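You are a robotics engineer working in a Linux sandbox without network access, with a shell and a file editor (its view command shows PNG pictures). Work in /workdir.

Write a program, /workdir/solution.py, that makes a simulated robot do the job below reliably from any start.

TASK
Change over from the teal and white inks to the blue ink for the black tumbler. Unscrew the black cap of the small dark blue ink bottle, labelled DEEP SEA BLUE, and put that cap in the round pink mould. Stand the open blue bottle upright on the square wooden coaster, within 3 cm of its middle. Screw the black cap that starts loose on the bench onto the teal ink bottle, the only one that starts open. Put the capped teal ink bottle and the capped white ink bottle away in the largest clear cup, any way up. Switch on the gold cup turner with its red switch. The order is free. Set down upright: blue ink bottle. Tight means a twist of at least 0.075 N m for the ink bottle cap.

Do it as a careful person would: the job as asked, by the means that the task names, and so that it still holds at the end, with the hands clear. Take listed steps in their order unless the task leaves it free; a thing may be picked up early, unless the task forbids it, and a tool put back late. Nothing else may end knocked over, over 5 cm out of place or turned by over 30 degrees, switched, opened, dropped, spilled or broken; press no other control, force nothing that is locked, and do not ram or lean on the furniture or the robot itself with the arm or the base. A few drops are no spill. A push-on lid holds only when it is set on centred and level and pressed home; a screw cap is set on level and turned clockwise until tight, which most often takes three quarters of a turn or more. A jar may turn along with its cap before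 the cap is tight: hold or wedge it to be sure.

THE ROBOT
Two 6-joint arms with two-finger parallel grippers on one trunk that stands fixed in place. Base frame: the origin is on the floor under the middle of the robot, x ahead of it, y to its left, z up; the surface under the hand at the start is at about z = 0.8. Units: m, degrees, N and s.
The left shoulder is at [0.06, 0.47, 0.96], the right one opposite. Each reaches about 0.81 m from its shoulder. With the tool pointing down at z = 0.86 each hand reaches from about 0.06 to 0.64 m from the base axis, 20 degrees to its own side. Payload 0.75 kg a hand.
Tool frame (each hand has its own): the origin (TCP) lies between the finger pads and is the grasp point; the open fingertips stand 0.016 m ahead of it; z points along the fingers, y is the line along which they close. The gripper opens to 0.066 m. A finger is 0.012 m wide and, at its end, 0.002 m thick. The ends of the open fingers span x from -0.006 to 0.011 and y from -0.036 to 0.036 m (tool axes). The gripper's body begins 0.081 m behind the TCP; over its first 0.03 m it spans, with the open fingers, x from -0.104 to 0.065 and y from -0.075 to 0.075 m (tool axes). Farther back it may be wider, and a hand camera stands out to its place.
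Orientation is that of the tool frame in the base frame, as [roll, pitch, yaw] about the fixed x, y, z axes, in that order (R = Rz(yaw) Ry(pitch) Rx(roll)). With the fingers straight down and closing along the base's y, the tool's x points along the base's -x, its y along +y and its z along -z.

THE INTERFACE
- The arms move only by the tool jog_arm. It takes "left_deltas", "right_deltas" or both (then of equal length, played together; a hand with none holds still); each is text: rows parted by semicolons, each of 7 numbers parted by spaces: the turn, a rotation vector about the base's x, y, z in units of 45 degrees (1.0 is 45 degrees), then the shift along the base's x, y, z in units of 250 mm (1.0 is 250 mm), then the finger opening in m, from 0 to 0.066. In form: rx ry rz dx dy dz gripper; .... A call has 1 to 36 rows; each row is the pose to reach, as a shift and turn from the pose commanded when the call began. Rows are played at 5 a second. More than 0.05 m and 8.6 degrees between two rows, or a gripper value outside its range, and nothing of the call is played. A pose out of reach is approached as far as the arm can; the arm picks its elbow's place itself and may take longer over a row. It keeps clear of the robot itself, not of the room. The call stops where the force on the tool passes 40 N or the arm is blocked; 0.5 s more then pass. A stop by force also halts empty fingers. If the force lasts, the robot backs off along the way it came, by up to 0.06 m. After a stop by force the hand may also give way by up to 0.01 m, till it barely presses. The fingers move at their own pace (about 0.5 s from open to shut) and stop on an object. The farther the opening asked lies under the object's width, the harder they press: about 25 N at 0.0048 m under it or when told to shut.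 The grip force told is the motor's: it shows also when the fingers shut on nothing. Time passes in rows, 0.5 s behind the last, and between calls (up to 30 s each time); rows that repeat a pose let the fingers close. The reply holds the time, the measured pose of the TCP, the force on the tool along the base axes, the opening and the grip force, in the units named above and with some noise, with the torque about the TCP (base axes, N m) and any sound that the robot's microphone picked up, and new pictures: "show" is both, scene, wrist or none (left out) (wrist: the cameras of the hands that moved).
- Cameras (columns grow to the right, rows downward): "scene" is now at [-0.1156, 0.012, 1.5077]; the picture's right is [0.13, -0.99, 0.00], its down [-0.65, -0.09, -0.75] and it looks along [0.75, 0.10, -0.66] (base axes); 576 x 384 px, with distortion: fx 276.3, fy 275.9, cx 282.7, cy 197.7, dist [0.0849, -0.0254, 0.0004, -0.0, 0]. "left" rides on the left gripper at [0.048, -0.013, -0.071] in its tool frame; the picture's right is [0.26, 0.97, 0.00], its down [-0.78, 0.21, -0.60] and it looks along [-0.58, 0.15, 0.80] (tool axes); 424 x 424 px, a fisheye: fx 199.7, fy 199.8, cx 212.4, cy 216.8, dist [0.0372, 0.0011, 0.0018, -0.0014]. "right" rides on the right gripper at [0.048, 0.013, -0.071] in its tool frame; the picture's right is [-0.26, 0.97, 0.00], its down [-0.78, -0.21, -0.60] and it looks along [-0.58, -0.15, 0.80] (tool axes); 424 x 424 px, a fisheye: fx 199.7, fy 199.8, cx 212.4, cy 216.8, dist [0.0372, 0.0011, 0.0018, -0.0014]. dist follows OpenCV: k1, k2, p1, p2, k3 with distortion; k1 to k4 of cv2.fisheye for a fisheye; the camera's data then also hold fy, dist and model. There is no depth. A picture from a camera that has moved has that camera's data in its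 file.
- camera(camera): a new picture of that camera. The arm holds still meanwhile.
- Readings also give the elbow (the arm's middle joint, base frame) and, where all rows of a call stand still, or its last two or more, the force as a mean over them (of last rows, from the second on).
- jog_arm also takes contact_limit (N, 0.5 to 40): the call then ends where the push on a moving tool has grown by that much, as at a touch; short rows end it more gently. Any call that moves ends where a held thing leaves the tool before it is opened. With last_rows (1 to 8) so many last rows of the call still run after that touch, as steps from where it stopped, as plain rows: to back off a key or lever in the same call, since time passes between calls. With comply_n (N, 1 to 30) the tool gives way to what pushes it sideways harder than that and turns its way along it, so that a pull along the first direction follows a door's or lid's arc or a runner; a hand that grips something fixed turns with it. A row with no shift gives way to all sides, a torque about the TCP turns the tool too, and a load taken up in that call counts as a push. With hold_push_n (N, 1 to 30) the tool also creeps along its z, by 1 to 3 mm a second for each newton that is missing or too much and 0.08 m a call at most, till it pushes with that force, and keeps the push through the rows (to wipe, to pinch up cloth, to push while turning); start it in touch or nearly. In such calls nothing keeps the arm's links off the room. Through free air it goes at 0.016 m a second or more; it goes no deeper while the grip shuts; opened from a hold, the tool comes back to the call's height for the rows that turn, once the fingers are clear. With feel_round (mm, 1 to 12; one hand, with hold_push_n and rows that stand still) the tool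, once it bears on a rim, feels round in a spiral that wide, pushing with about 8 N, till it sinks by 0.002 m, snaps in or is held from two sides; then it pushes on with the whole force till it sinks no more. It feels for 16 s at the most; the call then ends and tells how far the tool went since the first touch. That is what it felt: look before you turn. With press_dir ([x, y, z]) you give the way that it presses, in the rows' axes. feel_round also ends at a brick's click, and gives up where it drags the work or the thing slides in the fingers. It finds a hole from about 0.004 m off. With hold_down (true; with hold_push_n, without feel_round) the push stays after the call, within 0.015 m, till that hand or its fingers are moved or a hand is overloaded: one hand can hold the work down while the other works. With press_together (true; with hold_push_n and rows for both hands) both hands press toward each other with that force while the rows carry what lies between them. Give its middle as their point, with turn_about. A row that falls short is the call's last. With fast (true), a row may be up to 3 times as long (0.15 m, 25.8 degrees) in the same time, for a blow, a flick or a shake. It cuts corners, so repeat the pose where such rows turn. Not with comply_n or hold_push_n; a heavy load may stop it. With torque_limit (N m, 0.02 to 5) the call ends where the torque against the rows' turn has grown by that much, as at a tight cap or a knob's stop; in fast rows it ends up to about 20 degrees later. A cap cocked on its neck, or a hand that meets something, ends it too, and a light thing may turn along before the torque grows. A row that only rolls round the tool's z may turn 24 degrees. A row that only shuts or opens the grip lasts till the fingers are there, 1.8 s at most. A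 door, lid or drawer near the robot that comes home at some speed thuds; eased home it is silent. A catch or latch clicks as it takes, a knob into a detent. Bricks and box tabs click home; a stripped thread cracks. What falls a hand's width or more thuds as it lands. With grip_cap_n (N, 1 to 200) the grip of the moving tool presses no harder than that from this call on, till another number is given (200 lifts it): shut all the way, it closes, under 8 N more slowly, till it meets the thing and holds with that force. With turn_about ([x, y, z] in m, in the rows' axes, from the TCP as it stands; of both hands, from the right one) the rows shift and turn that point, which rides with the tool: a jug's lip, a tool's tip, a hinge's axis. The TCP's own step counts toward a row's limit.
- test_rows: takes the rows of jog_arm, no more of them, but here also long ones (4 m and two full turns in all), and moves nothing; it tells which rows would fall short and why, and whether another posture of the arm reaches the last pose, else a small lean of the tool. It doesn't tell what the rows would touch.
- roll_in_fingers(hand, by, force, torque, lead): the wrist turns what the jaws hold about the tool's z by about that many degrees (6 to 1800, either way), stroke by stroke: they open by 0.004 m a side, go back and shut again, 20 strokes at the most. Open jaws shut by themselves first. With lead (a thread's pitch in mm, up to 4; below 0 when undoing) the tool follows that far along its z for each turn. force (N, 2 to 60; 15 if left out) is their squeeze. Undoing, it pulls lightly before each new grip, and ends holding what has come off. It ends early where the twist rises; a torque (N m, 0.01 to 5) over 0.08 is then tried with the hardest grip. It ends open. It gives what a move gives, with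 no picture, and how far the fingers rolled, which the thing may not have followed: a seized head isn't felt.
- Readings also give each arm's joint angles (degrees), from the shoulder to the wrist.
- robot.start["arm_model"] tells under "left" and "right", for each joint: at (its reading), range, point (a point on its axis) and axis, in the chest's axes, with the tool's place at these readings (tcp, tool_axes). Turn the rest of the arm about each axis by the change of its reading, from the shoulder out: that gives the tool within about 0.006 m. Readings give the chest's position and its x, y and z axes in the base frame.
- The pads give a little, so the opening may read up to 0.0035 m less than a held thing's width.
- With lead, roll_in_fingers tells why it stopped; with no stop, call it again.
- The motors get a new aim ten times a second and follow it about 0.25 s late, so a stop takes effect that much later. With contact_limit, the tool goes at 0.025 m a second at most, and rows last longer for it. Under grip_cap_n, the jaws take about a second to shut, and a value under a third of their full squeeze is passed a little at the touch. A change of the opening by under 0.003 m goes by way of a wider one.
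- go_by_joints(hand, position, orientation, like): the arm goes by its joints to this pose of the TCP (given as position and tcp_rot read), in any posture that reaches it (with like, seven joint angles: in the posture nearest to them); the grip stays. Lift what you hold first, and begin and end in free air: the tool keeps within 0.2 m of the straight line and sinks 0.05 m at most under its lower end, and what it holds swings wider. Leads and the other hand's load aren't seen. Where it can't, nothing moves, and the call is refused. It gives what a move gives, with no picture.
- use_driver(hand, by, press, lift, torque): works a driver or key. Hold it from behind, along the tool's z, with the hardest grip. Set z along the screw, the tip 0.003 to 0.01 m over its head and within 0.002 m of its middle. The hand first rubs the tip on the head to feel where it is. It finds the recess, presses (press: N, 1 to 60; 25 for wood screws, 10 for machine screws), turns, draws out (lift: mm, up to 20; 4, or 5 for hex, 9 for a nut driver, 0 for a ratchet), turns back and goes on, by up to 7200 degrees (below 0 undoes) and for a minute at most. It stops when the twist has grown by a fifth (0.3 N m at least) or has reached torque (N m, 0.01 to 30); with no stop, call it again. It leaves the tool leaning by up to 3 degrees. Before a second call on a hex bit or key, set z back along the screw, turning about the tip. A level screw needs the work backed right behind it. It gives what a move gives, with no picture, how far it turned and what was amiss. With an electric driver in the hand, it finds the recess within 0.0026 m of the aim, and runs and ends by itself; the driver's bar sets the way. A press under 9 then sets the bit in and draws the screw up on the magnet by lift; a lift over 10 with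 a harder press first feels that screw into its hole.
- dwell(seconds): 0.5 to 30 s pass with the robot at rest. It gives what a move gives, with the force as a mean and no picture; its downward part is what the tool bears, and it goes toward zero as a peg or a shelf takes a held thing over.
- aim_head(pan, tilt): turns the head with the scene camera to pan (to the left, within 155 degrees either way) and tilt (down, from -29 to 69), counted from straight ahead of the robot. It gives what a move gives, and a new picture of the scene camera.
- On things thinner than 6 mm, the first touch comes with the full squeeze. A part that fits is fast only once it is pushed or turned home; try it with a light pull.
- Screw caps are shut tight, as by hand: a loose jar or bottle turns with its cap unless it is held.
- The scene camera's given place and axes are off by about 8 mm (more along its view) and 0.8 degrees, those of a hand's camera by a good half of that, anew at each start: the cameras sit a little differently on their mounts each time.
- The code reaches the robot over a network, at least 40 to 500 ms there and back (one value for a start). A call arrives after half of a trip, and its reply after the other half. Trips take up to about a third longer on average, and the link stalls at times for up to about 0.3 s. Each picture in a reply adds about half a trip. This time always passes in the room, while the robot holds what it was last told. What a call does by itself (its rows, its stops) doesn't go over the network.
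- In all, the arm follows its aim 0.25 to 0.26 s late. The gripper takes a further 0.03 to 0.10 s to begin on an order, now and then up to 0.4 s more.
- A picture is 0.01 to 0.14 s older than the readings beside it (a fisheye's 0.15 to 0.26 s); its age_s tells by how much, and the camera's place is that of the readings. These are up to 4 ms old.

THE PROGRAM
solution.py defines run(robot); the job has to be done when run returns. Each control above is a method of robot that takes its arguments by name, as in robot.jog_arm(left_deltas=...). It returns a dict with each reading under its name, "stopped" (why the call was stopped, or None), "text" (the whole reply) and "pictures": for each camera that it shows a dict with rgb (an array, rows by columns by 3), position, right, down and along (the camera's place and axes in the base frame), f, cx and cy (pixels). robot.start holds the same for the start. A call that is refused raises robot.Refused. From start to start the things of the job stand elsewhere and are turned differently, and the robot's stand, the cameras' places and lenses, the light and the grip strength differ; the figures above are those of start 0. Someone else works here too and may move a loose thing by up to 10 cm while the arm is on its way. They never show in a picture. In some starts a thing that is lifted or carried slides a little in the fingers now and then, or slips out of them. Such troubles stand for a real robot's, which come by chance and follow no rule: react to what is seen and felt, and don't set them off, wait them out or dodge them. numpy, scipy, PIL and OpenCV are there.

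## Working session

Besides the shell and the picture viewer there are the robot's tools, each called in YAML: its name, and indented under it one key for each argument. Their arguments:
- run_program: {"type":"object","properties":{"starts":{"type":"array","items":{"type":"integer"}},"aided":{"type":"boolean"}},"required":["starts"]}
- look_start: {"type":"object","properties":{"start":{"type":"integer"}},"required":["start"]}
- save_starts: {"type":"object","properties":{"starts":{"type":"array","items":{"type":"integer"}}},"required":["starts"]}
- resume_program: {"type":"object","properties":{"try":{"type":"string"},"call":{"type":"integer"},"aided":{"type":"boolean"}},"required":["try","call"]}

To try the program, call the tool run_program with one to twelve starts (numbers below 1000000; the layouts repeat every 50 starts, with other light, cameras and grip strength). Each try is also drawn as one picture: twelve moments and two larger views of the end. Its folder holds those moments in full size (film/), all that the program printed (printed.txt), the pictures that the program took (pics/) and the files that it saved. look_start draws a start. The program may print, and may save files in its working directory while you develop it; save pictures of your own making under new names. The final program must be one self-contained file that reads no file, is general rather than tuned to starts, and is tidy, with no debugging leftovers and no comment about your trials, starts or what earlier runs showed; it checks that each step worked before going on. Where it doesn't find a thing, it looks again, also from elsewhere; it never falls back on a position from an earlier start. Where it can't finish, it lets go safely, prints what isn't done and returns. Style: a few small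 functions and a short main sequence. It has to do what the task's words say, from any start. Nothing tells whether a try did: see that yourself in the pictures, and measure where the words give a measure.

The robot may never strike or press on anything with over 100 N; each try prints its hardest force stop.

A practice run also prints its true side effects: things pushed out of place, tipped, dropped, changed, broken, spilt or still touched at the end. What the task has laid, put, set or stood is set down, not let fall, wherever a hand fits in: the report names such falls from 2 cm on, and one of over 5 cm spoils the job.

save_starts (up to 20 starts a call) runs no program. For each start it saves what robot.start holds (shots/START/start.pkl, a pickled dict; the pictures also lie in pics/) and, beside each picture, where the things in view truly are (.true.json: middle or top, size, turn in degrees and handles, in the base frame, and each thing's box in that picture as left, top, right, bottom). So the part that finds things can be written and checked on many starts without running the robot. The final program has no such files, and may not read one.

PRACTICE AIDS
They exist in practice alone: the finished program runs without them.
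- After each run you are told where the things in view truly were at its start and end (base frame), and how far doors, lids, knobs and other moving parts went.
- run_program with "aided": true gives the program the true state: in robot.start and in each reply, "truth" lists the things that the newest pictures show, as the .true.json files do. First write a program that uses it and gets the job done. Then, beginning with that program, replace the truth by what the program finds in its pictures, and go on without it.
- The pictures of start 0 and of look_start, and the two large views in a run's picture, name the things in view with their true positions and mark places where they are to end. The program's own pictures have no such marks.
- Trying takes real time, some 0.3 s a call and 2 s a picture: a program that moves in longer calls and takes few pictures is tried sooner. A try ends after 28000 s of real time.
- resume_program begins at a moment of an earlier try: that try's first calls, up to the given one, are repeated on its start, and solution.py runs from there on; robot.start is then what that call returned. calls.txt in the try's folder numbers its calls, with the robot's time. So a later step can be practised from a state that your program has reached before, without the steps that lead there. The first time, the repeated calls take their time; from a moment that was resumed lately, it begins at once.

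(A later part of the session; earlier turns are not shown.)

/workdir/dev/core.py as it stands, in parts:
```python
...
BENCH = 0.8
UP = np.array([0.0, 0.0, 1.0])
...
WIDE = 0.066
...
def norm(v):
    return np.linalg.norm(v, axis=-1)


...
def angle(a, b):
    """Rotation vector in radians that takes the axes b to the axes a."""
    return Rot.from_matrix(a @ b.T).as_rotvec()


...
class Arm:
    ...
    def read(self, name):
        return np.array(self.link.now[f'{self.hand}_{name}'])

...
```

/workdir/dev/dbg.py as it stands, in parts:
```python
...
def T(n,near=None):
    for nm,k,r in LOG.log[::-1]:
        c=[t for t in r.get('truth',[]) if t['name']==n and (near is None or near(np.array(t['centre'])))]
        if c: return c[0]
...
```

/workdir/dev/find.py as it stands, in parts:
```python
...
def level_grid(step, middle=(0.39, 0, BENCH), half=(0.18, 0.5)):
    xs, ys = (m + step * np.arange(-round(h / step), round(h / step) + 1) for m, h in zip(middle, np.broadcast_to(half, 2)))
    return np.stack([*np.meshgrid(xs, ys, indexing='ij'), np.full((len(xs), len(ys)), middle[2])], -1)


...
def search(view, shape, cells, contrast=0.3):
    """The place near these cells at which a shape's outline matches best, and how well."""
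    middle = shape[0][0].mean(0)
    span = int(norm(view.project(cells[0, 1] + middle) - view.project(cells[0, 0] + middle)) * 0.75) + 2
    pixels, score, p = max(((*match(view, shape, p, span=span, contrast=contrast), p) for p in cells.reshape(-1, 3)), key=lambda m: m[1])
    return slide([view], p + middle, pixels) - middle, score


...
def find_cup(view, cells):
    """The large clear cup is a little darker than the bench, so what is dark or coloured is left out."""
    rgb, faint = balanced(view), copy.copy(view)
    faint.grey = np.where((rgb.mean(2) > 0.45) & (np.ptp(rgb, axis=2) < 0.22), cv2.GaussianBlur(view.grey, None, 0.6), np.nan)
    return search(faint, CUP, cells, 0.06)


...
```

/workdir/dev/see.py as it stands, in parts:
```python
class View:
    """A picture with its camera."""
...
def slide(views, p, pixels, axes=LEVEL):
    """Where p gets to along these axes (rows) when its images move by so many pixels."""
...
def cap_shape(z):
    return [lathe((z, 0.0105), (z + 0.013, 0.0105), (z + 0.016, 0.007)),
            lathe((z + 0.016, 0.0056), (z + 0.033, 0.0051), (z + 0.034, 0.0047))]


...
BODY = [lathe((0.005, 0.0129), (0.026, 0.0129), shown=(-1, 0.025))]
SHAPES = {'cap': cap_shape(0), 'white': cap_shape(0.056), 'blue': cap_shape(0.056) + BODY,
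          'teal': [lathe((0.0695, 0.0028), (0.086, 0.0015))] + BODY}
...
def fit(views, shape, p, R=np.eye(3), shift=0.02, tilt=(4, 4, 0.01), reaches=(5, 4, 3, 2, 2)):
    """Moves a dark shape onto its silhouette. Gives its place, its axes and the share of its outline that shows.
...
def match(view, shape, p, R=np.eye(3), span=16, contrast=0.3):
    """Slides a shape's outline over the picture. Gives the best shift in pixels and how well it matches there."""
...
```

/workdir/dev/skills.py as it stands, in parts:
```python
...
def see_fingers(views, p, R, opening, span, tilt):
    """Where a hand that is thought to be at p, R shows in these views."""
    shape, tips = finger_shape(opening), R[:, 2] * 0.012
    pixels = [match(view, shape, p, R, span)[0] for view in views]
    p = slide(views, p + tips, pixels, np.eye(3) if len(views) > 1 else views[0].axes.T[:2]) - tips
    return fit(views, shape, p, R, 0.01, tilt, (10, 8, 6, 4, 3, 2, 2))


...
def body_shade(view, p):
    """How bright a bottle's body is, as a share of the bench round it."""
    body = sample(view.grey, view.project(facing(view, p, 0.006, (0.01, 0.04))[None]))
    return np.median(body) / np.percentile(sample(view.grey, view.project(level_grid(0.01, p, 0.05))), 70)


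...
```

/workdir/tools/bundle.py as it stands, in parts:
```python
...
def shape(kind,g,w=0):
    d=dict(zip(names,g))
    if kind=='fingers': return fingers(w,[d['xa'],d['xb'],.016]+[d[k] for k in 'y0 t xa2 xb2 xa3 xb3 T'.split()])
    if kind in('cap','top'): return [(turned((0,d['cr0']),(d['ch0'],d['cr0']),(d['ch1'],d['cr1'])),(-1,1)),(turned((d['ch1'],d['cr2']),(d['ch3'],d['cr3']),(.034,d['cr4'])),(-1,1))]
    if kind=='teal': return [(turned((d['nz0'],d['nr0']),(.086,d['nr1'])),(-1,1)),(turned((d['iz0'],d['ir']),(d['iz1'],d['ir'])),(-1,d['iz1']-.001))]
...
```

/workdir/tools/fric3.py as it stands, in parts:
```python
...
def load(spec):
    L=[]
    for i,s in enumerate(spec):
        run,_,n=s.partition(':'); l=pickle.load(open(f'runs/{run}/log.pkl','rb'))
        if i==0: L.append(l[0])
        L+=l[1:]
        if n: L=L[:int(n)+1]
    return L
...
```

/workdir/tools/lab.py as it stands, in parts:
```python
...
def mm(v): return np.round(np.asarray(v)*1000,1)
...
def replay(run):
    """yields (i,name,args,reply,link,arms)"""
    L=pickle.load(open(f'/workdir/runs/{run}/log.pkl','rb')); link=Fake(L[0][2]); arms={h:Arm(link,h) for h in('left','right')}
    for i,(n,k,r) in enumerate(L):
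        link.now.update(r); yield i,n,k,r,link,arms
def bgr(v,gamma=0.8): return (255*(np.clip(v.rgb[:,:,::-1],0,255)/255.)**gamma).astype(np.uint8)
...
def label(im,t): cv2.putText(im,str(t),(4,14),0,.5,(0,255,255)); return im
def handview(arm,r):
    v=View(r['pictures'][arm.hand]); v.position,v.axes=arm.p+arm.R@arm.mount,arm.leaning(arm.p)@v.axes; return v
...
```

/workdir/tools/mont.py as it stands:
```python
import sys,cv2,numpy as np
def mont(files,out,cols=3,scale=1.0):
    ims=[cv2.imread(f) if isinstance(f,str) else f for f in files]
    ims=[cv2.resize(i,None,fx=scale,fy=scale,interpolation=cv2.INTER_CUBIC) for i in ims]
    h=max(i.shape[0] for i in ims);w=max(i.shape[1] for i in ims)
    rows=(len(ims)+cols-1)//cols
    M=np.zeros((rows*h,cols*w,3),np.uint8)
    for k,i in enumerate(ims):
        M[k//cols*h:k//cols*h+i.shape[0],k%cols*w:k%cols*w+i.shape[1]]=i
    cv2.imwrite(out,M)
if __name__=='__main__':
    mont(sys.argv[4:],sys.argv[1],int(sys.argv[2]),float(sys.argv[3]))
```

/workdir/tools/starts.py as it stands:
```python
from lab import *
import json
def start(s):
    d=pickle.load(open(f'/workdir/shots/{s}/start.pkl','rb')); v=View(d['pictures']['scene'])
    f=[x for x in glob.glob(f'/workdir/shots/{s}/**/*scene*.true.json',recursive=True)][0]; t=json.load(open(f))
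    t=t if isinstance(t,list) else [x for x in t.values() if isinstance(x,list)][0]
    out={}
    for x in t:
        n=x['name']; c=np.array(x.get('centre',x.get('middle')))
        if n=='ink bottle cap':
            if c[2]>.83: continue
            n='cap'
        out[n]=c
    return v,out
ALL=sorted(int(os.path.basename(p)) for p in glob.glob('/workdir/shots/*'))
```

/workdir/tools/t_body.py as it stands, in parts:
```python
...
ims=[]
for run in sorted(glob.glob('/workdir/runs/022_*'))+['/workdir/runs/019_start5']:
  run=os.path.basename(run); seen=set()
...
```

View /workdir/view/b.png

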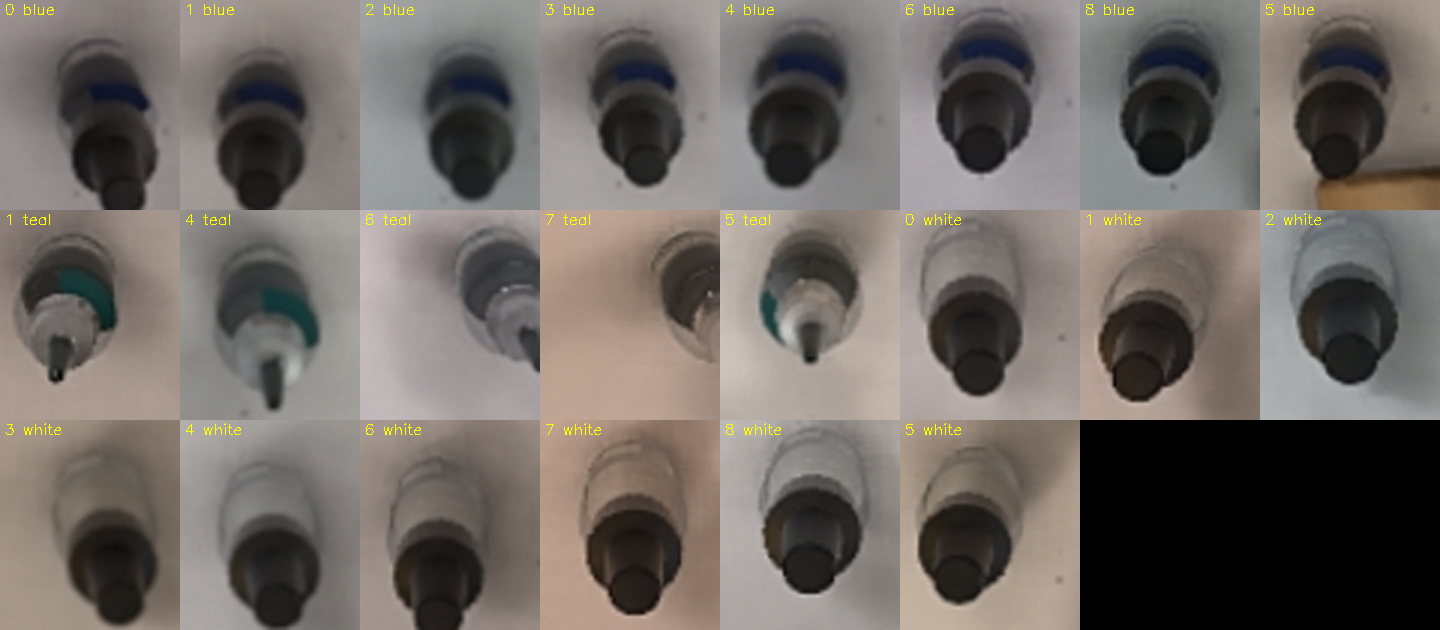

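View /workdir/view/a.png

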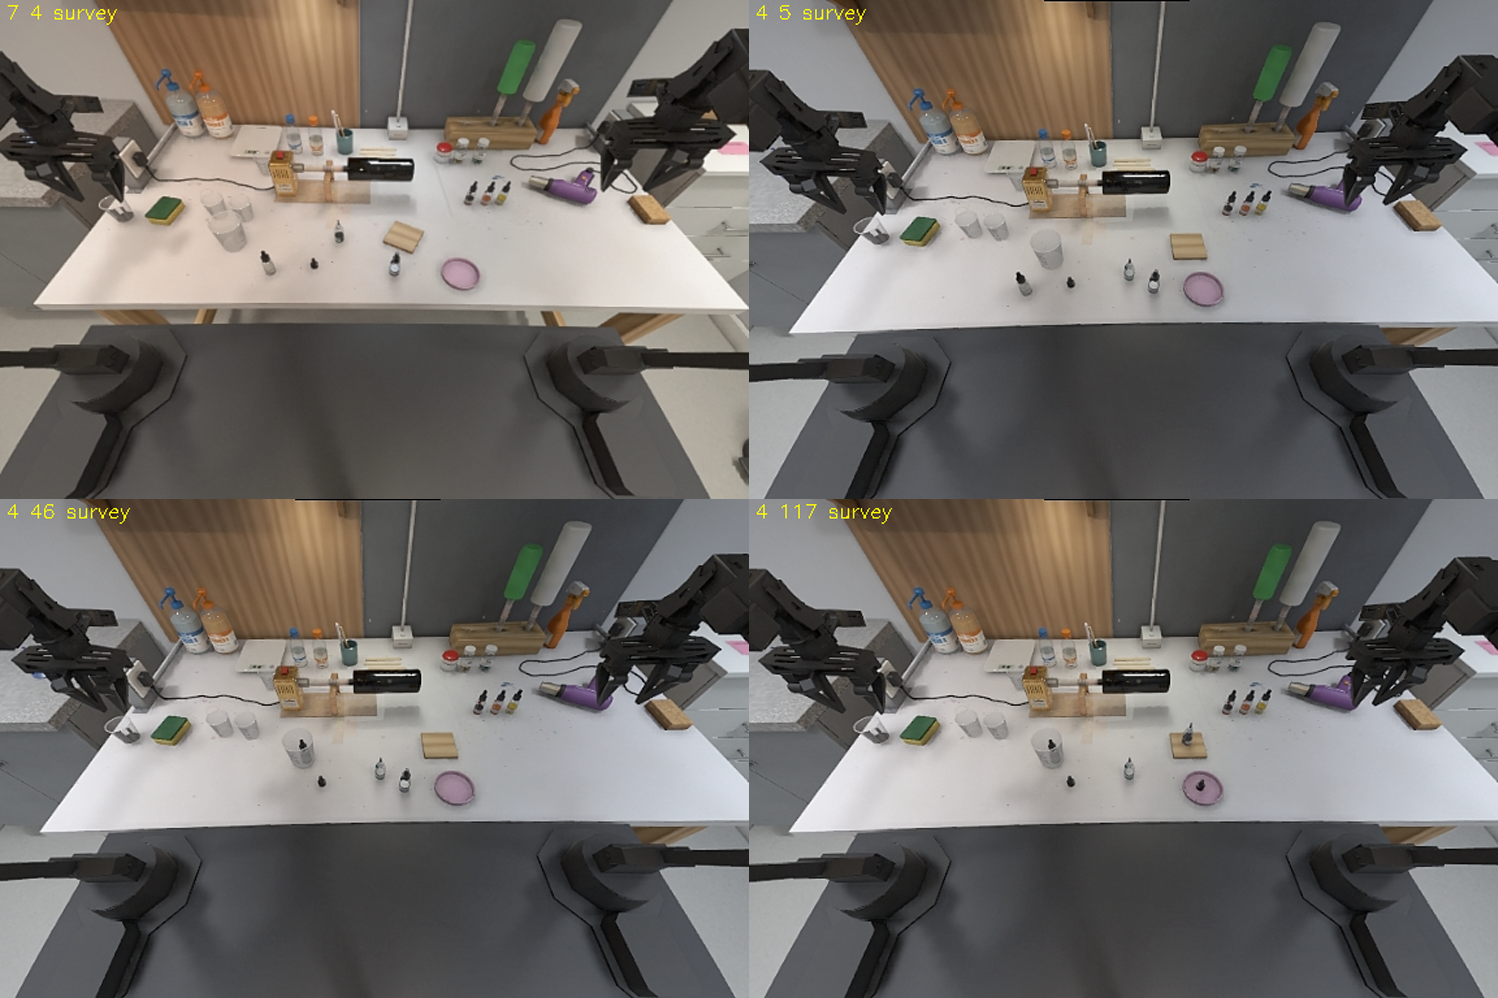

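```bash
cd /workdir/tools && cat > t_shade.py <<'EOF'
from lab import *
exec(open('/workdir/dev/skills.py').read())
for run in sorted(glob.glob('/workdir/runs/022_*'))+['/workdir/runs/019_start5']:
  run=os.path.basename(run); seen=set(); cal=set()
  for i,n,k,r,link,arms in replay(run):
    if n=='camera' and k['camera']!='scene' and k['camera'] not in cal:
        h=k['camera']; cal.add(h); a=arms[h]; p,_,sc=see_fingers([handview(a,r)],a.p,a.R,WIDE,26,.01); a.mount=a.mount+(a.p-p)@a.R
    if k.get('tag')=='locate': v0=handview(arms[k['camera']],r)
    if k.get('tag')=='locate2':
        h=k['camera']; v=handview(arms[h],r); p=k['p']; name=k['name']
        t=min([t for t in r['truth'] if t['name'].endswith('ink bottle')],key=lambda t:norm((np.array(t['centre'])-p)[:2]))
        nm=t['name'].split()[0]
        if name=='cap' or (nm,name) in seen: continue
        seen.add((nm,name))
        views=[v0,v]; shape=SHAPES[name]
        p,_=search(v0,shape,level_grid(.02,p,.02))
        p, R, _ = fit(views[:1], shape, p, shift=(0.02, 0.02, 0.002), tilt=(2, 2, 0.01))
        p, R, score = fit(views, shape, p, R, reaches=(10, 8, 6, 4, 3, 2, 2))
        q=p+(R[:,2]-UP)*.02
        print(run,name,nm,round(score,2),[round(float(body_shade(v,q)),2) for v in views],[round(float(match(v,BODY,p,R,1)[1]),2) for v in views])
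EOF
python3 t_shade.py | sort -k3,3 -s
cat > surv.py <<'EOF'
from starts import *
def surveys(pat='0[12]*'):
    """(label, view, truth dict) of all logged surveys"""
    for run in sorted(glob.glob('/workdir/runs/'+pat)):
        if not os.path.exists(run+'/log.pkl') or int(os.path.basename(run)[:3])<17: continue
        for i,(n,k,r) in enumerate(pickle.load(open(run+'/log.pkl','rb'))):
            if k.get('tag')=='survey':
                out={}
                for x in r['truth']:
                    nm=x['name']; c=np.array(x['centre'])
                    if nm=='ink bottle cap':
                        if c[2]>.819: continue
                        nm='cap'
                    out[nm]=c
                yield f'{os.path.basename(run)}:{i}',View(r['pictures']['scene']),out
EOF
cat > t_cup.py <<'EOF'
from surv import *
for lab,v,t in list(surveys())+[(s,*start(s)) for s in ALL]:
    n='large mixing cup'
    if n not in t: continue
    c=t[n]*[1,1,0]+UP*BENCH
    p0,s0=find_cup(v,level_grid(.02,c,.02))
    G=level_grid(.04); G2=G.copy(); G2[norm(G-p0)<.075]=[.1,0,.8]
    p,sc=find_cup(v,G2)
    if s0<sc+.15: print(lab,'true',c[:2],round(s0,2),'other',p[:2],round(sc,2))
EOF
python3 t_cup.py
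```

```text
022_start0 blue blue 0.73 [0.49, 0.49] [0.73, 0.69]
022_start1 blue blue 0.77 [0.5, 0.32] [0.56, 0.96]
022_start2 blue blue 0.7 [0.37, 0.38] [0.82, 0.98]
022_start3 blue blue 0.83 [0.36, 0.34] [0.91, 0.99]
022_start4 blue blue 0.7 [0.56, 0.35] [0.59, 0.97]
022_start6 blue blue 0.82 [0.48, 0.37] [0.75, 0.97]
022_start8 blue blue 0.77 [0.55, 0.36] [0.56, 0.95]
019_start5 blue blue 0.86 [0.43, 0.36] [0.96, 0.95]
022_start1 teal teal 0.78 [0.46, 0.55] [0.74, 0.73]
022_start4 teal teal 0.67 [0.33, 0.52] [0.93, 0.44]
022_start6 blue teal 0.43 [0.34, 0.36] [0.7, 0.98]
022_start7 white teal 0.3 [0.77, 0.83] [0.25, 0.16]
019_start5 teal teal 0.73 [0.44, 0.47] [0.87, 0.85]
022_start0 white white 0.91 [0.7, 0.67] [0.17, 0.12]
022_start1 white white 0.89 [0.68, 0.65] [0.2, 0.09]
022_start2 white white 0.88 [0.65, 0.67] [0.17, 0.12]
022_start3 white white 0.89 [0.61, 0.66] [0.19, 0.09]
022_start4 white white 0.87 [0.65, 0.69] [0.18, 0.07]
022_start6 white white 0.91 [0.62, 0.63] [0.45, -0.0]
022_start7 white white 0.9 [0.67, 0.66] [0.25, 0.14]
022_start8 white white 0.91 [0.7, 0.69] [0.17, 0.16]
019_start5 white white 0.87 [0.64, 0.58] [0.18, 0.07]
020_start3:2 true [0.453 0.271] 0.8 other [ 0.6208 -0.0283] 0.78
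021_start3:2 true [0.453 0.271] 0.82 other [ 0.6009 -0.0324] 0.74
022_start0:4 true [0.461 0.237] 0.8 other [0.4455 0.2419] 0.72
022_start0:41 true [0.463 0.236] 0.79 other [0.4455 0.2419] 0.7
022_start1:45 true [0.415 0.183] 0.97 other [0.4134 0.1892] 0.86
022_start1:131 true [0.415 0.183] 0.98 other [0.4134 0.1892] 0.87
022_start1:236 true [0.426 0.183] 0.93 other [0.4176 0.1898] 0.91
022_start1:257 true [0.426 0.183] 0.94 other [0.4176 0.1898] 0.92
022_start2:58 true [0.403 0.182] 0.98 other [0.395  0.1835] 0.98
022_start3:4 true [0.453 0.271] 0.81 other [ 0.6141 -0.0282] 0.75
022_start3:41 true [0.454 0.27 ] 0.82 other [ 0.6141 -0.0282] 0.76
022_start3:57 true [0.454 0.27 ] 0.82 other [ 0.6101 -0.0293] 0.86
022_start3:76 true [0.454 0.27 ] 0.8 other [ 0.6102 -0.0319] 0.77
022_start3:96 true [0.454 0.27 ] 0.83 other [0.4491 0.2716] 0.75
022_start4:46 true [0.41  0.194] 0.97 other [0.4135 0.2005] 0.82
022_start4:117 true [0.41  0.194] 0.99 other [0.4135 0.2005] 0.84
022_start4:241 true [0.418 0.201] 0.94 other [0.4015 0.2   ] 0.85
022_start4:262 true [0.418 0.201] 0.94 other [0.4015 0.2   ] 0.85
022_start6:5 true [0.475 0.149] 0.82 other [ 0.6194 -0.0347] 0.7
022_start6:43 true [0.474 0.147] 0.84 other [0.4866 0.1539] 0.7
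022_start6:64 true [0.474 0.147] 0.87 other [0.4791 0.1539] 0.83
022_start6:115 true [0.474 0.147] 0.87 other [0.4866 0.1539] 0.72
022_start7:4 true [0.455 0.376] 0.67 other [0.6234 0.0376] 0.73
022_start8:73 true [0.447 0.127] 0.77 other [0.4336 0.1158] 0.74
0 true [0.461 0.237] 0.82 other [0.6072 0.017 ] 0.69
3 true [0.453 0.271] 0.81 other [ 0.6092 -0.028 ] 0.69
4 true [0.41  0.196] 0.83 other [0.4059 0.1927] 0.81
5 true [0.33  0.274] 0.92 other [ 0.5667 -0.1732] 0.87
7 true [0.455 0.376] 0.71 other [0.6398 0.0407] 0.78
9 true [0.388 0.257] 0.8 other [ 0.5574 -0.0501] 0.68
10 true [0.393 0.199] 0.71 other [ 0.5627 -0.0264] 0.8
11 true [0.394 0.313] 0.88 other [0.3765 0.3049] 0.79
14 true [0.41  0.313] 0.85 other [0.5802 0.0121] 0.73
15 true [0.431 0.374] 0.69 other [0.606  0.0018] 0.73
16 true [0.403 0.406] 0.69 other [0.3817 0.4107] 0.69
19 true [0.403 0.425] 0.78 other [0.3994 0.4174] 0.78
20 true [0.425 0.237] 0.8 other [0.5803 0.0102] 0.69
22 true [0.438 0.166] 0.87 other [ 0.5596 -0.0817] 0.74
23 true [0.388 0.161] 0.91 other [ 0.5475 -0.0384] 0.77
24 true [0.404 0.32 ] 0.84 other [ 0.562  -0.1355] 0.77
25 true [0.448 0.15 ] 0.87 other [0.452  0.1445] 0.85
27 true [0.402 0.241] 0.82 other [0.4118 0.2401] 0.76
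28 true [0.392 0.279] 0.74 other [0.5739 0.02  ] 0.7
```

```bash
cd /workdir/tools && cat > t_hang.py <<'EOF'
from lab import *
ims=[]
for run in sys.argv[1].split(','):
  for i,n,k,r,link,arms in replay(run):
    if k.get('tag') in('hangs0','hangs'):
        v=View(r['pictures'][k['camera']])
        ims.append(label(cv2.resize(bgr(v,.7)[150:290,150:270],None,fx=3,fy=3,interpolation=cv2.INTER_CUBIC),f'{run[9:]} {i} {k["tag"]}'))
mont(ims,'/workdir/view/a.png',4,1)
EOF
python3 t_hang.py 022_start0,022_start1,022_start4; sed -n '/take blue/,$p' ../runs/022_start0/debug.txt | cut -c1-200
```

```text
[62 93s] take blue roll 130 width 0.021 foot [ 3.1  0.  74.5] force 25.6
[73 111s] holder seen [-4.2  3.1  5.4] [ 9.6  0.3 -2.9] 0.6
[77 116s] holder seen [-4.6  3.1  5.4] [ 3.   1.2 -2.1] 0.52
[81 122s] held 0.024 | tcp [ 0.419 -0.122  1.047] roll 120 w 0.0209 Fz 1.1 Mz 0.05 | blue  [0.417, -0.115, 1.014] tilt 0 yaw -87 cap [0, 0, 30] tilt 0 rel 0
[84 127s] loosened | tcp [ 0.418 -0.122  1.05 ] roll -100 w 0.0209 Fz -7.2 Mz -0.08 | blue  [0.416, -0.116, 1.016] tilt 0 yaw -87 cap [-1, 0, 31] tilt 1 rel 220
[93 147s] above [ 0.4776 -0.1726  0.812 ] 0.94
[95 153s]   touch -6.0 [-0.5  1.5  1.6]
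[96 153s] on coaster | tcp [ 0.475 -0.174  0.888] roll 164 w 0.0208 Fz 10.7 Mz -0.02 | blue  [0.473, -0.168, 0.855] tilt 2 yaw 0 cap [1, 0, 31] tilt 2 rel 221 in coaster [0.474, -0.162, 0.806]
[99 160s] unscrewed | tcp [ 0.472 -0.176  0.89 ] roll -166 w 0.0208 Fz -1.4 Mz -0.05 | blue  [0.472, -0.171, 0.855] tilt 2 yaw 91 cap [0, -1, 33] tilt 2 rel 101 in coaster [0.474, -0.162, 0.806]
[103 165s] hangs [0.59 0.53] [np.float64(0.29), np.float64(0.26)]
[104 165s] lifted | tcp [ 0.469 -0.179  0.928] roll -166 w 0.0208 Fz -1.6 Mz 0.07 | blue  [0.466, -0.175, 0.855] tilt 0 yaw 94 cap [2, 1, 71] tilt 3 rel 98 in coaster [0.474, -0.162, 0.806]
[104 165s] TROUBLE the cap did not come off
[109 168s] holds still | tcp [ 0.469 -0.178  0.928] roll -166 w 0.0208 Fz 1.4 Mz 0.01 | blue  [0.466, -0.175, 0.855] tilt 0 yaw 94 cap [2, 1, 71] tilt 2 rel 98 in coaster [0.474, -0.162, 0.806]
```

View /workdir/view/a.png

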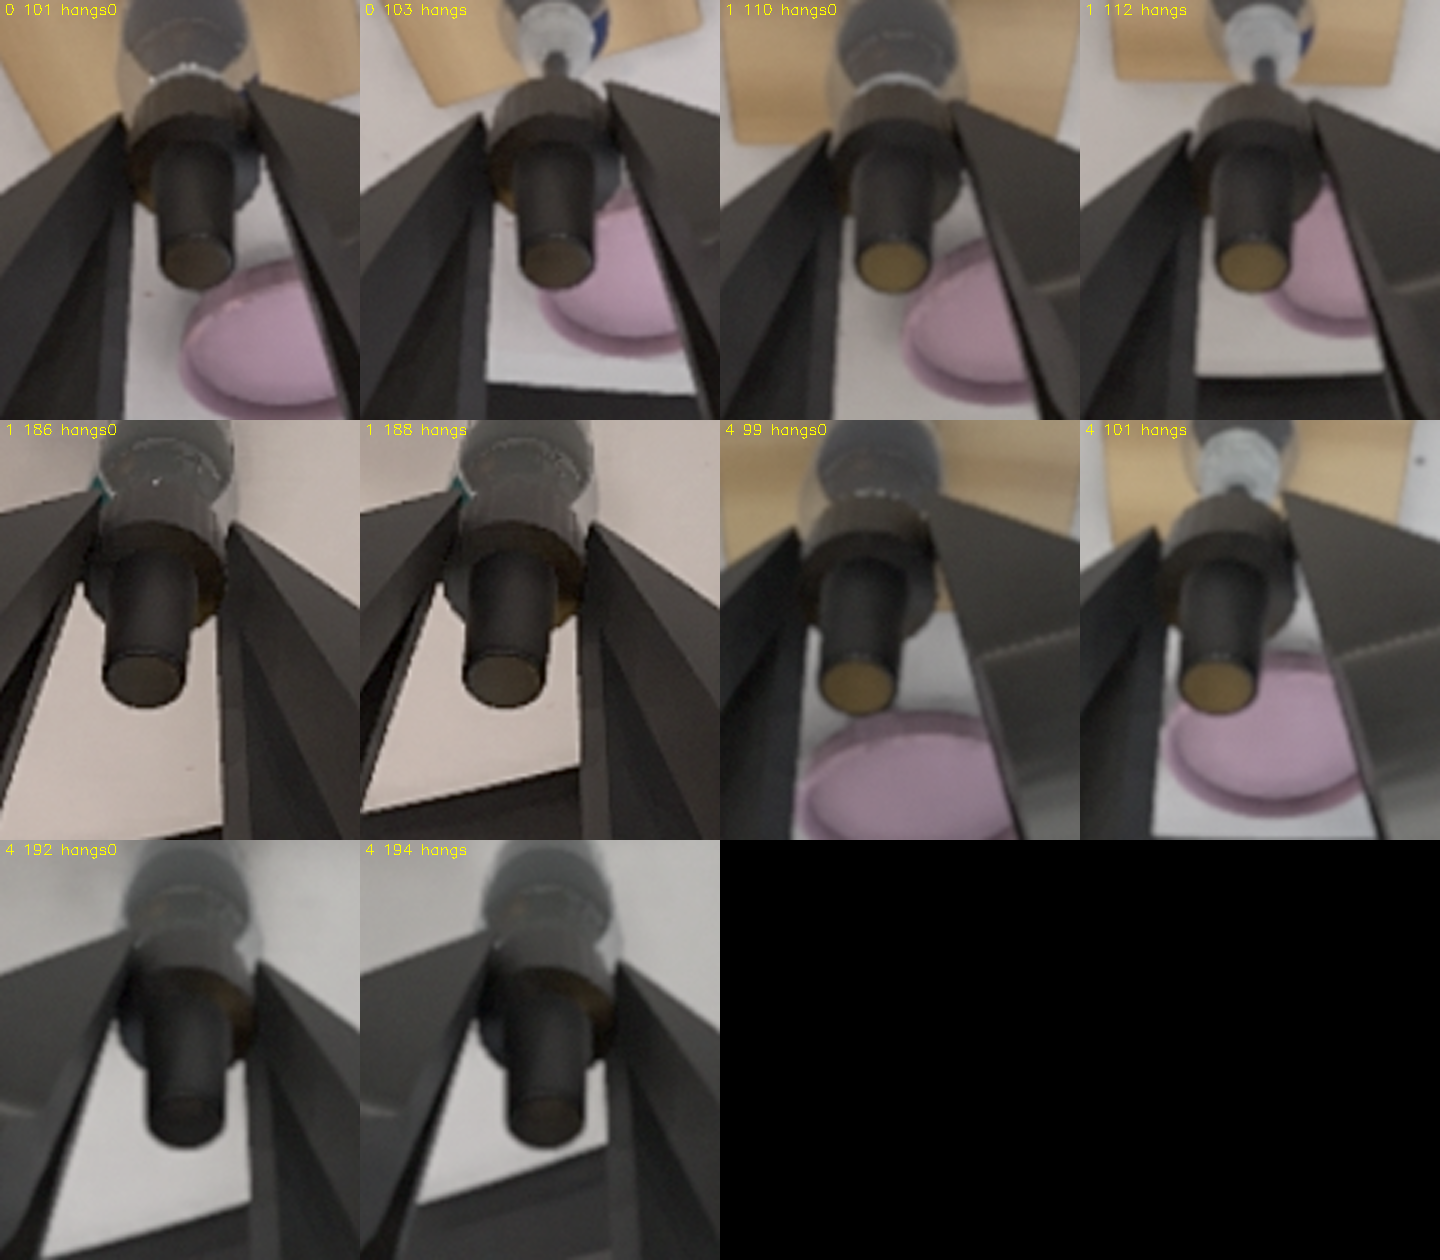

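```bash
cd /workdir/tools && cat > t_inhand.py <<'EOF'
from lab import *
exec(open('/workdir/dev/skills.py').read())
FLIP=np.diag([1.,-1,-1])
for run in sys.argv[1].split(','):
  cal=set(); print('##',run); last={}
  for i,n,k,r,link,arms in replay(run):
    if n=='jog_arm':
        for h in arms:
            if h+'_deltas' in k:
                arms[h].opening=float(k[h+'_deltas'].split()[-1])
                if arms[h].opening>0: last.pop(h,None)
    if n!='camera' or k['camera']=='scene': continue
    h=k['camera']; a=arms[h]
    if h not in cal:
        cal.add(h); p,_,sc=see_fingers([handview(a,r)],a.p,a.R,WIDE,26,.01); a.mount=a.mount+(a.p-p)@a.R
    if a.opening==0 and .008<a.width<.022:
        v=handview(a,r); shape=[cap_shape(0)[1]]; shape=[(shape[0][0],(.019,1))]
        R=a.R@FLIP; p=a.p+a.R[:,2]*.0185
        px,s0=match(v,shape,p,R,14)
        p=slide([v],p+R[:,2]*.03,px,a.R.T[:2])-R[:,2]*.03
        top=[(c-[0,0,.03],(lo-.03,hi)) for c,(lo,hi) in shape]
        q,Q,s=fit([v],top,p+R[:,2]*.03,R,.005,(3,3,.01),(4,3,2,2))
        f=(q-a.p)@a.R+[0,0,.03]
        print(i,h,k.get('tag',''),'w',a.width,'match %.2f'%s0,'top',mm(f),'tilt',(np.degrees(angle(Q,R))@a.R).round(1),'%.2f'%s)
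EOF
python3 t_inhand.py 022_start0,022_start1,022_start4
```

```text
## 022_start0
24 left above w 0.0203 match 0.95 top [ 0.4 -0.8 18. ] tilt [1.  0.2 0. ] 0.90
26 left cup w 0.0203 match 0.95 top [ 0.5 -0.9 18. ] tilt [ 0.9  0.3 -0. ] 0.90
28 left cup w 0.0202 match 0.95 top [ 0.3 -0.8 18.1] tilt [0.9 0.1 0. ] 0.90
30 left cup w 0.0202 match 0.95 top [ 0.3 -0.7 18.2] tilt [0.9 0.2 0. ] 0.91
33 left  w 0.0198 match 0.94 top [ 0.1 -0.  17.9] tilt [ 2.6  0.1 -0. ] 0.91
71 right hold w 0.021 match 0.92 top [-0.  -1.3 20.2] tilt [-0.3  0.5  0. ] 0.90
73 right hold w 0.021 match 0.95 top [ 0.7 -0.9 19.3] tilt [-3.1 -0.4 -0. ] 0.95
75 right hold w 0.021 match 0.95 top [ 0.9 -0.9 19.1] tilt [-3.1 -0.5 -0. ] 0.93
77 right hold w 0.021 match 0.91 top [-0.1 -1.4 20.2] tilt [-0.1  0.6  0. ] 0.92
81 right held w 0.0209 match 0.88 top [ 1.  -0.9 19.5] tilt [0.5 0.7 0. ] 0.84
84 right  w 0.0209 match 0.64 top [ 5.9  1.  20.4] tilt [-0.5  0.   0. ] 0.56
93 right above w 0.0209 match 0.96 top [-0.2 -0.4 19. ] tilt [-0.3  0.6  0. ] 0.92
96 right  w 0.0208 match 0.92 top [ 0.7 -0.7 19.2] tilt [-0.5  0.4  0. ] 0.85
99 right  w 0.0208 match 0.96 top [ 0.3 -0.3 17.9] tilt [0.6 0.7 0. ] 0.93
101 right hangs0 w 0.0208 match 0.95 top [ 0.3 -0.3 18. ] tilt [0.9 0.5 0. ] 0.93
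103 right hangs w 0.0208 match 0.97 top [ 0.4 -0.4 17.9] tilt [1.  0.6 0. ] 0.94
104 right  w 0.0208 match 0.97 top [ 0.4 -0.4 17.9] tilt [1.1 0.7 0. ] 0.93
106 right trouble w 0.0208 match 0.97 top [ 0.4 -0.4 17.9] tilt [1.  0.7 0. ] 0.94
109 right  w 0.0208 match 0.97 top [ 0.3 -0.4 18. ] tilt [1.2 0.7 0. ] 0.95
## 022_start1
28 left above w 0.0208 match 0.96 top [ 0.5  0.3 18.3] tilt [ 1.6  0.5 -0. ] 0.91
30 left cup w 0.0208 match 0.96 top [ 0.5  0.3 18.3] tilt [ 1.6  0.5 -0. ] 0.91
32 left cup w 0.0208 match 0.96 top [ 0.5  0.4 18.2] tilt [ 1.6  0.6 -0. ] 0.92
34 left cup w 0.0208 match 0.97 top [ 0.5  0.3 18.2] tilt [ 1.6  0.6 -0. ] 0.91
37 left  w 0.0209 match 0.97 top [ 0.5  0.7 18.1] tilt [ 2.1 -0.1 -0. ] 0.93
79 right hold w 0.0208 match 0.96 top [ 1.2 -1.  20.1] tilt [-0.5  0.4  0. ] 0.89
81 right hold w 0.0208 match 0.99 top [ 1.3 -1.1 19.7] tilt [-1.8  0.2  0. ] 0.93
84 right hold w 0.0208 match 1.00 top [ 1.3 -1.  19.7] tilt [-1.6  0.3  0. ] 0.93
86 right hold w 0.0208 match 0.95 top [ 1.4 -1.3 19.9] tilt [-1.2  0.2  0. ] 0.89
90 right held w 0.0208 match 0.97 top [ 0.9 -1.1 20.3] tilt [-0.1  0.4 -0. ] 0.88
93 right  w 0.0204 match 0.54 top [ 2.1  0.5 18. ] tilt [ 1.7  0.6 -0. ] 0.51
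102 right above w 0.0204 match 0.94 top [ 1.2  0.  20.4] tilt [ 0.1  0.6 -0. ] 0.86
105 right  w 0.0203 match 0.95 top [ 2.7 -0.1 19.5] tilt [-2.2 -0.7  0. ] 0.93
108 right  w 0.0203 match 0.92 top [ 2.9  0.1 18.9] tilt [-0.4  0.4 -0. ] 0.88
110 right hangs0 w 0.0203 match 0.91 top [ 2.9  0.  19. ] tilt [-0.2  0.1 -0. ] 0.85
112 right hangs w 0.0203 match 0.91 top [ 2.9 -0.1 19.1] tilt [-0.5  0.2 -0. ] 0.88
113 right  w 0.0203 match 0.91 top [ 2.8 -0.1 19.1] tilt [-0.1  0.4  0. ] 0.87
120 right above w 0.0203 match 0.87 top [ 2.9 -0.1 19.1] tilt [-1.5  0.1 -0. ] 0.84
178 left  w 0.0205 match 0.96 top [ 0.7 -0.2 18.3] tilt [-1.8  0.9  0. ] 0.94
182 left  w 0.0205 match 0.96 top [ 0.5 -0.1 18.2] tilt [-1.5  0.9 -0. ] 0.92
184 left  w 0.0205 match 0.93 top [ 0.6 -0.1 18.1] tilt [-1.   0.8 -0. ] 0.86
186 left hangs0 w 0.0205 match 0.93 top [ 0.6 -0.1 18.2] tilt [-0.6  0.9 -0. ] 0.88
188 left hangs w 0.0205 match 0.97 top [ 1.  -0.1 17.9] tilt [-0.8  1.  -0. ] 0.93
189 left  w 0.0205 match 0.98 top [ 1.1 -0.1 17.8] tilt [-0.6  1.  -0. ] 0.93
197 left hold w 0.0205 match 0.91 top [ 0.5 -0.  18.2] tilt [-1.   0.8 -0. ] 0.85
199 left hold w 0.0205 match 0.94 top [ 0.9 -0.  17.8] tilt [ 0.4  0.7 -0. ] 0.89
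201 left hold w 0.0205 match 0.95 top [ 0.9 -0.1 17.8] tilt [ 0.3  0.5 -0. ] 0.90
203 left hold w 0.0205 match 0.92 top [ 0.4  0.  18.3] tilt [-1.1  0.8 -0. ] 0.88
207 left held w 0.0205 match 0.91 top [ 0.5 -0.  18.2] tilt [-0.9  0.9 -0. ] 0.89
209 left  w 0.0203 match 0.58 top [ 3.7 -0.2 19.2] tilt [ 1.5 -0.1 -0. ] 0.54
218 left above w 0.0203 match 0.92 top [ 0.5  0.2 18.6] tilt [-0.4  0.3 -0. ] 0.88
220 left cup w 0.0203 match 0.85 top [ 0.6  0.2 18.5] tilt [-0.4  0.6 -0. ] 0.83
222 left cup w 0.0203 match 0.88 top [ 0.6  0.2 18.5] tilt [-0.5  0.6 -0. ] 0.84
224 left cup w 0.0203 match 0.87 top [ 0.6  0.2 18.6] tilt [-0.6  0.7 -0. ] 0.83
227 left  w 0.0203 match 0.89 top [ 0.3 -0.1 17.7] tilt [-0.9  0.6 -0. ] 0.86
## 022_start4
29 left above w 0.0207 match 0.96 top [-0.4  1.1 18.9] tilt [ 2.3 -0.3 -0. ] 0.94
31 left cup w 0.0207 match 0.97 top [-0.5  1.1 18.9] tilt [ 2.2 -0.3  0. ] 0.94
33 left cup w 0.0207 match 0.97 top [-0.3  1.  18.8] tilt [ 2.  -0.2 -0. ] 0.92
35 left cup w 0.0207 match 0.97 top [-0.2  1.  18.7] tilt [ 2.  -0.2 -0. ] 0.92
38 left  w 0.0207 match 0.95 top [ 0.   0.9 18.4] tilt [ 1.6 -0.2  0. ] 0.90
71 right hold w 0.0209 match 0.98 top [-0.7 -1.6 18.6] tilt [-0.8  0.7 -0. ] 0.93
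73 right hold w 0.0209 match 1.00 top [-0.4 -1.4 18.3] tilt [-1.7  0.4  0. ] 0.93
75 right hold w 0.0209 match 1.00 top [-0.3 -1.4 18.3] tilt [-1.6  0.4 -0. ] 0.93
77 right hold w 0.0209 match 0.97 top [-0.6 -1.6 18.5] tilt [-0.9  0.7 -0. ] 0.90
80 right held w 0.0209 match 0.99 top [-0.6 -1.6 18.5] tilt [-0.8  0.6 -0. ] 0.93
83 right  w 0.0208 match 0.56 top [ 3.4  0.7 20.4] tilt [-1.7 -0.6  0. ] 0.49
91 right above w 0.0208 match 0.94 top [ 0.2 -0.8 18.2] tilt [-0.9  0.  -0. ] 0.91
94 right  w 0.0208 match 0.94 top [-0.  -1.  18.7] tilt [-1.6 -0.3 -0. ] 0.89
97 right  w 0.0208 match 0.93 top [ 0.1 -0.8 18. ] tilt [0.8 0.6 0. ] 0.87
99 right hangs0 w 0.0208 match 0.90 top [ 0.3 -0.7 18. ] tilt [0.9 0.6 0. ] 0.86
101 right hangs w 0.0208 match 0.93 top [ 0.1 -0.9 18.2] tilt [ 0.7  0.8 -0. ] 0.89
102 right  w 0.0208 match 0.93 top [ 0.1 -0.9 18.3] tilt [0.7 0.8 0. ] 0.88
107 right above w 0.0208 match 0.88 top [ 0.3 -0.7 18.2] tilt [-0.4  0.7  0. ] 0.87
184 left  w 0.0203 match 0.95 top [-0.2  1.  18.7] tilt [-0.3  0.3  0. ] 0.84
188 left  w 0.0202 match 0.95 top [-0.5 -0.1 18.2] tilt [-1.5  0.9  0. ] 0.88
190 left  w 0.0199 match 0.94 top [ 0.4  0.3 17.8] tilt [ 1.3 -0.2  0. ] 0.90
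192 left hangs0 w 0.0199 match 0.94 top [ 0.3  0.2 17.9] tilt [ 1.4 -0.3  0. ] 0.88
194 left hangs w 0.0199 match 0.92 top [ 0.2  0.2 17.6] tilt [0.8 0.1 0. ] 0.86
195 left  w 0.0199 match 0.91 top [ 0.2  0.1 17.5] tilt [0.7 0.2 0. ] 0.85
203 left hold w 0.0199 match 0.89 top [ 0.5  0.3 17.8] tilt [ 0.5 -0.1  0. ] 0.84
205 left hold w 0.0199 match 0.92 top [ 0.3  0.3 18. ] tilt [0.3 0.2 0. ] 0.85
207 left hold w 0.0199 match 0.92 top [ 0.5  0.3 17.8] tilt [0.2 0.4 0. ] 0.89
209 left hold w 0.0199 match 0.89 top [ 0.5  0.1 17.8] tilt [ 0.3 -0.   0. ] 0.83
213 left held w 0.0199 match 0.90 top [ 0.4  0.2 17.9] tilt [ 0.2 -0.1  0. ] 0.81
215 left  w 0.02 match 0.90 top [ 0.7  0.1 17.4] tilt [-0.9  0.9  0. ] 0.78
224 left above w 0.02 match 0.91 top [ 0.6  0.1 17.5] tilt [-0.8  0.5  0. ] 0.82
226 left cup w 0.02 match 0.90 top [ 0.4  0.2 17.8] tilt [-1.5  0.7 -0. ] 0.88
228 left cup w 0.02 match 0.91 top [ 0.5  0.2 17.6] tilt [-1.   0.6  0. ] 0.87
230 left cup w 0.02 match 0.91 top [ 0.4  0.2 17.6] tilt [-1.5  0.7 -0. ] 0.87
233 left  w 0.02 match 0.96 top [-1.2 -0.2 17.7] tilt [-1.4  0.9 -0. ] 0.87
```

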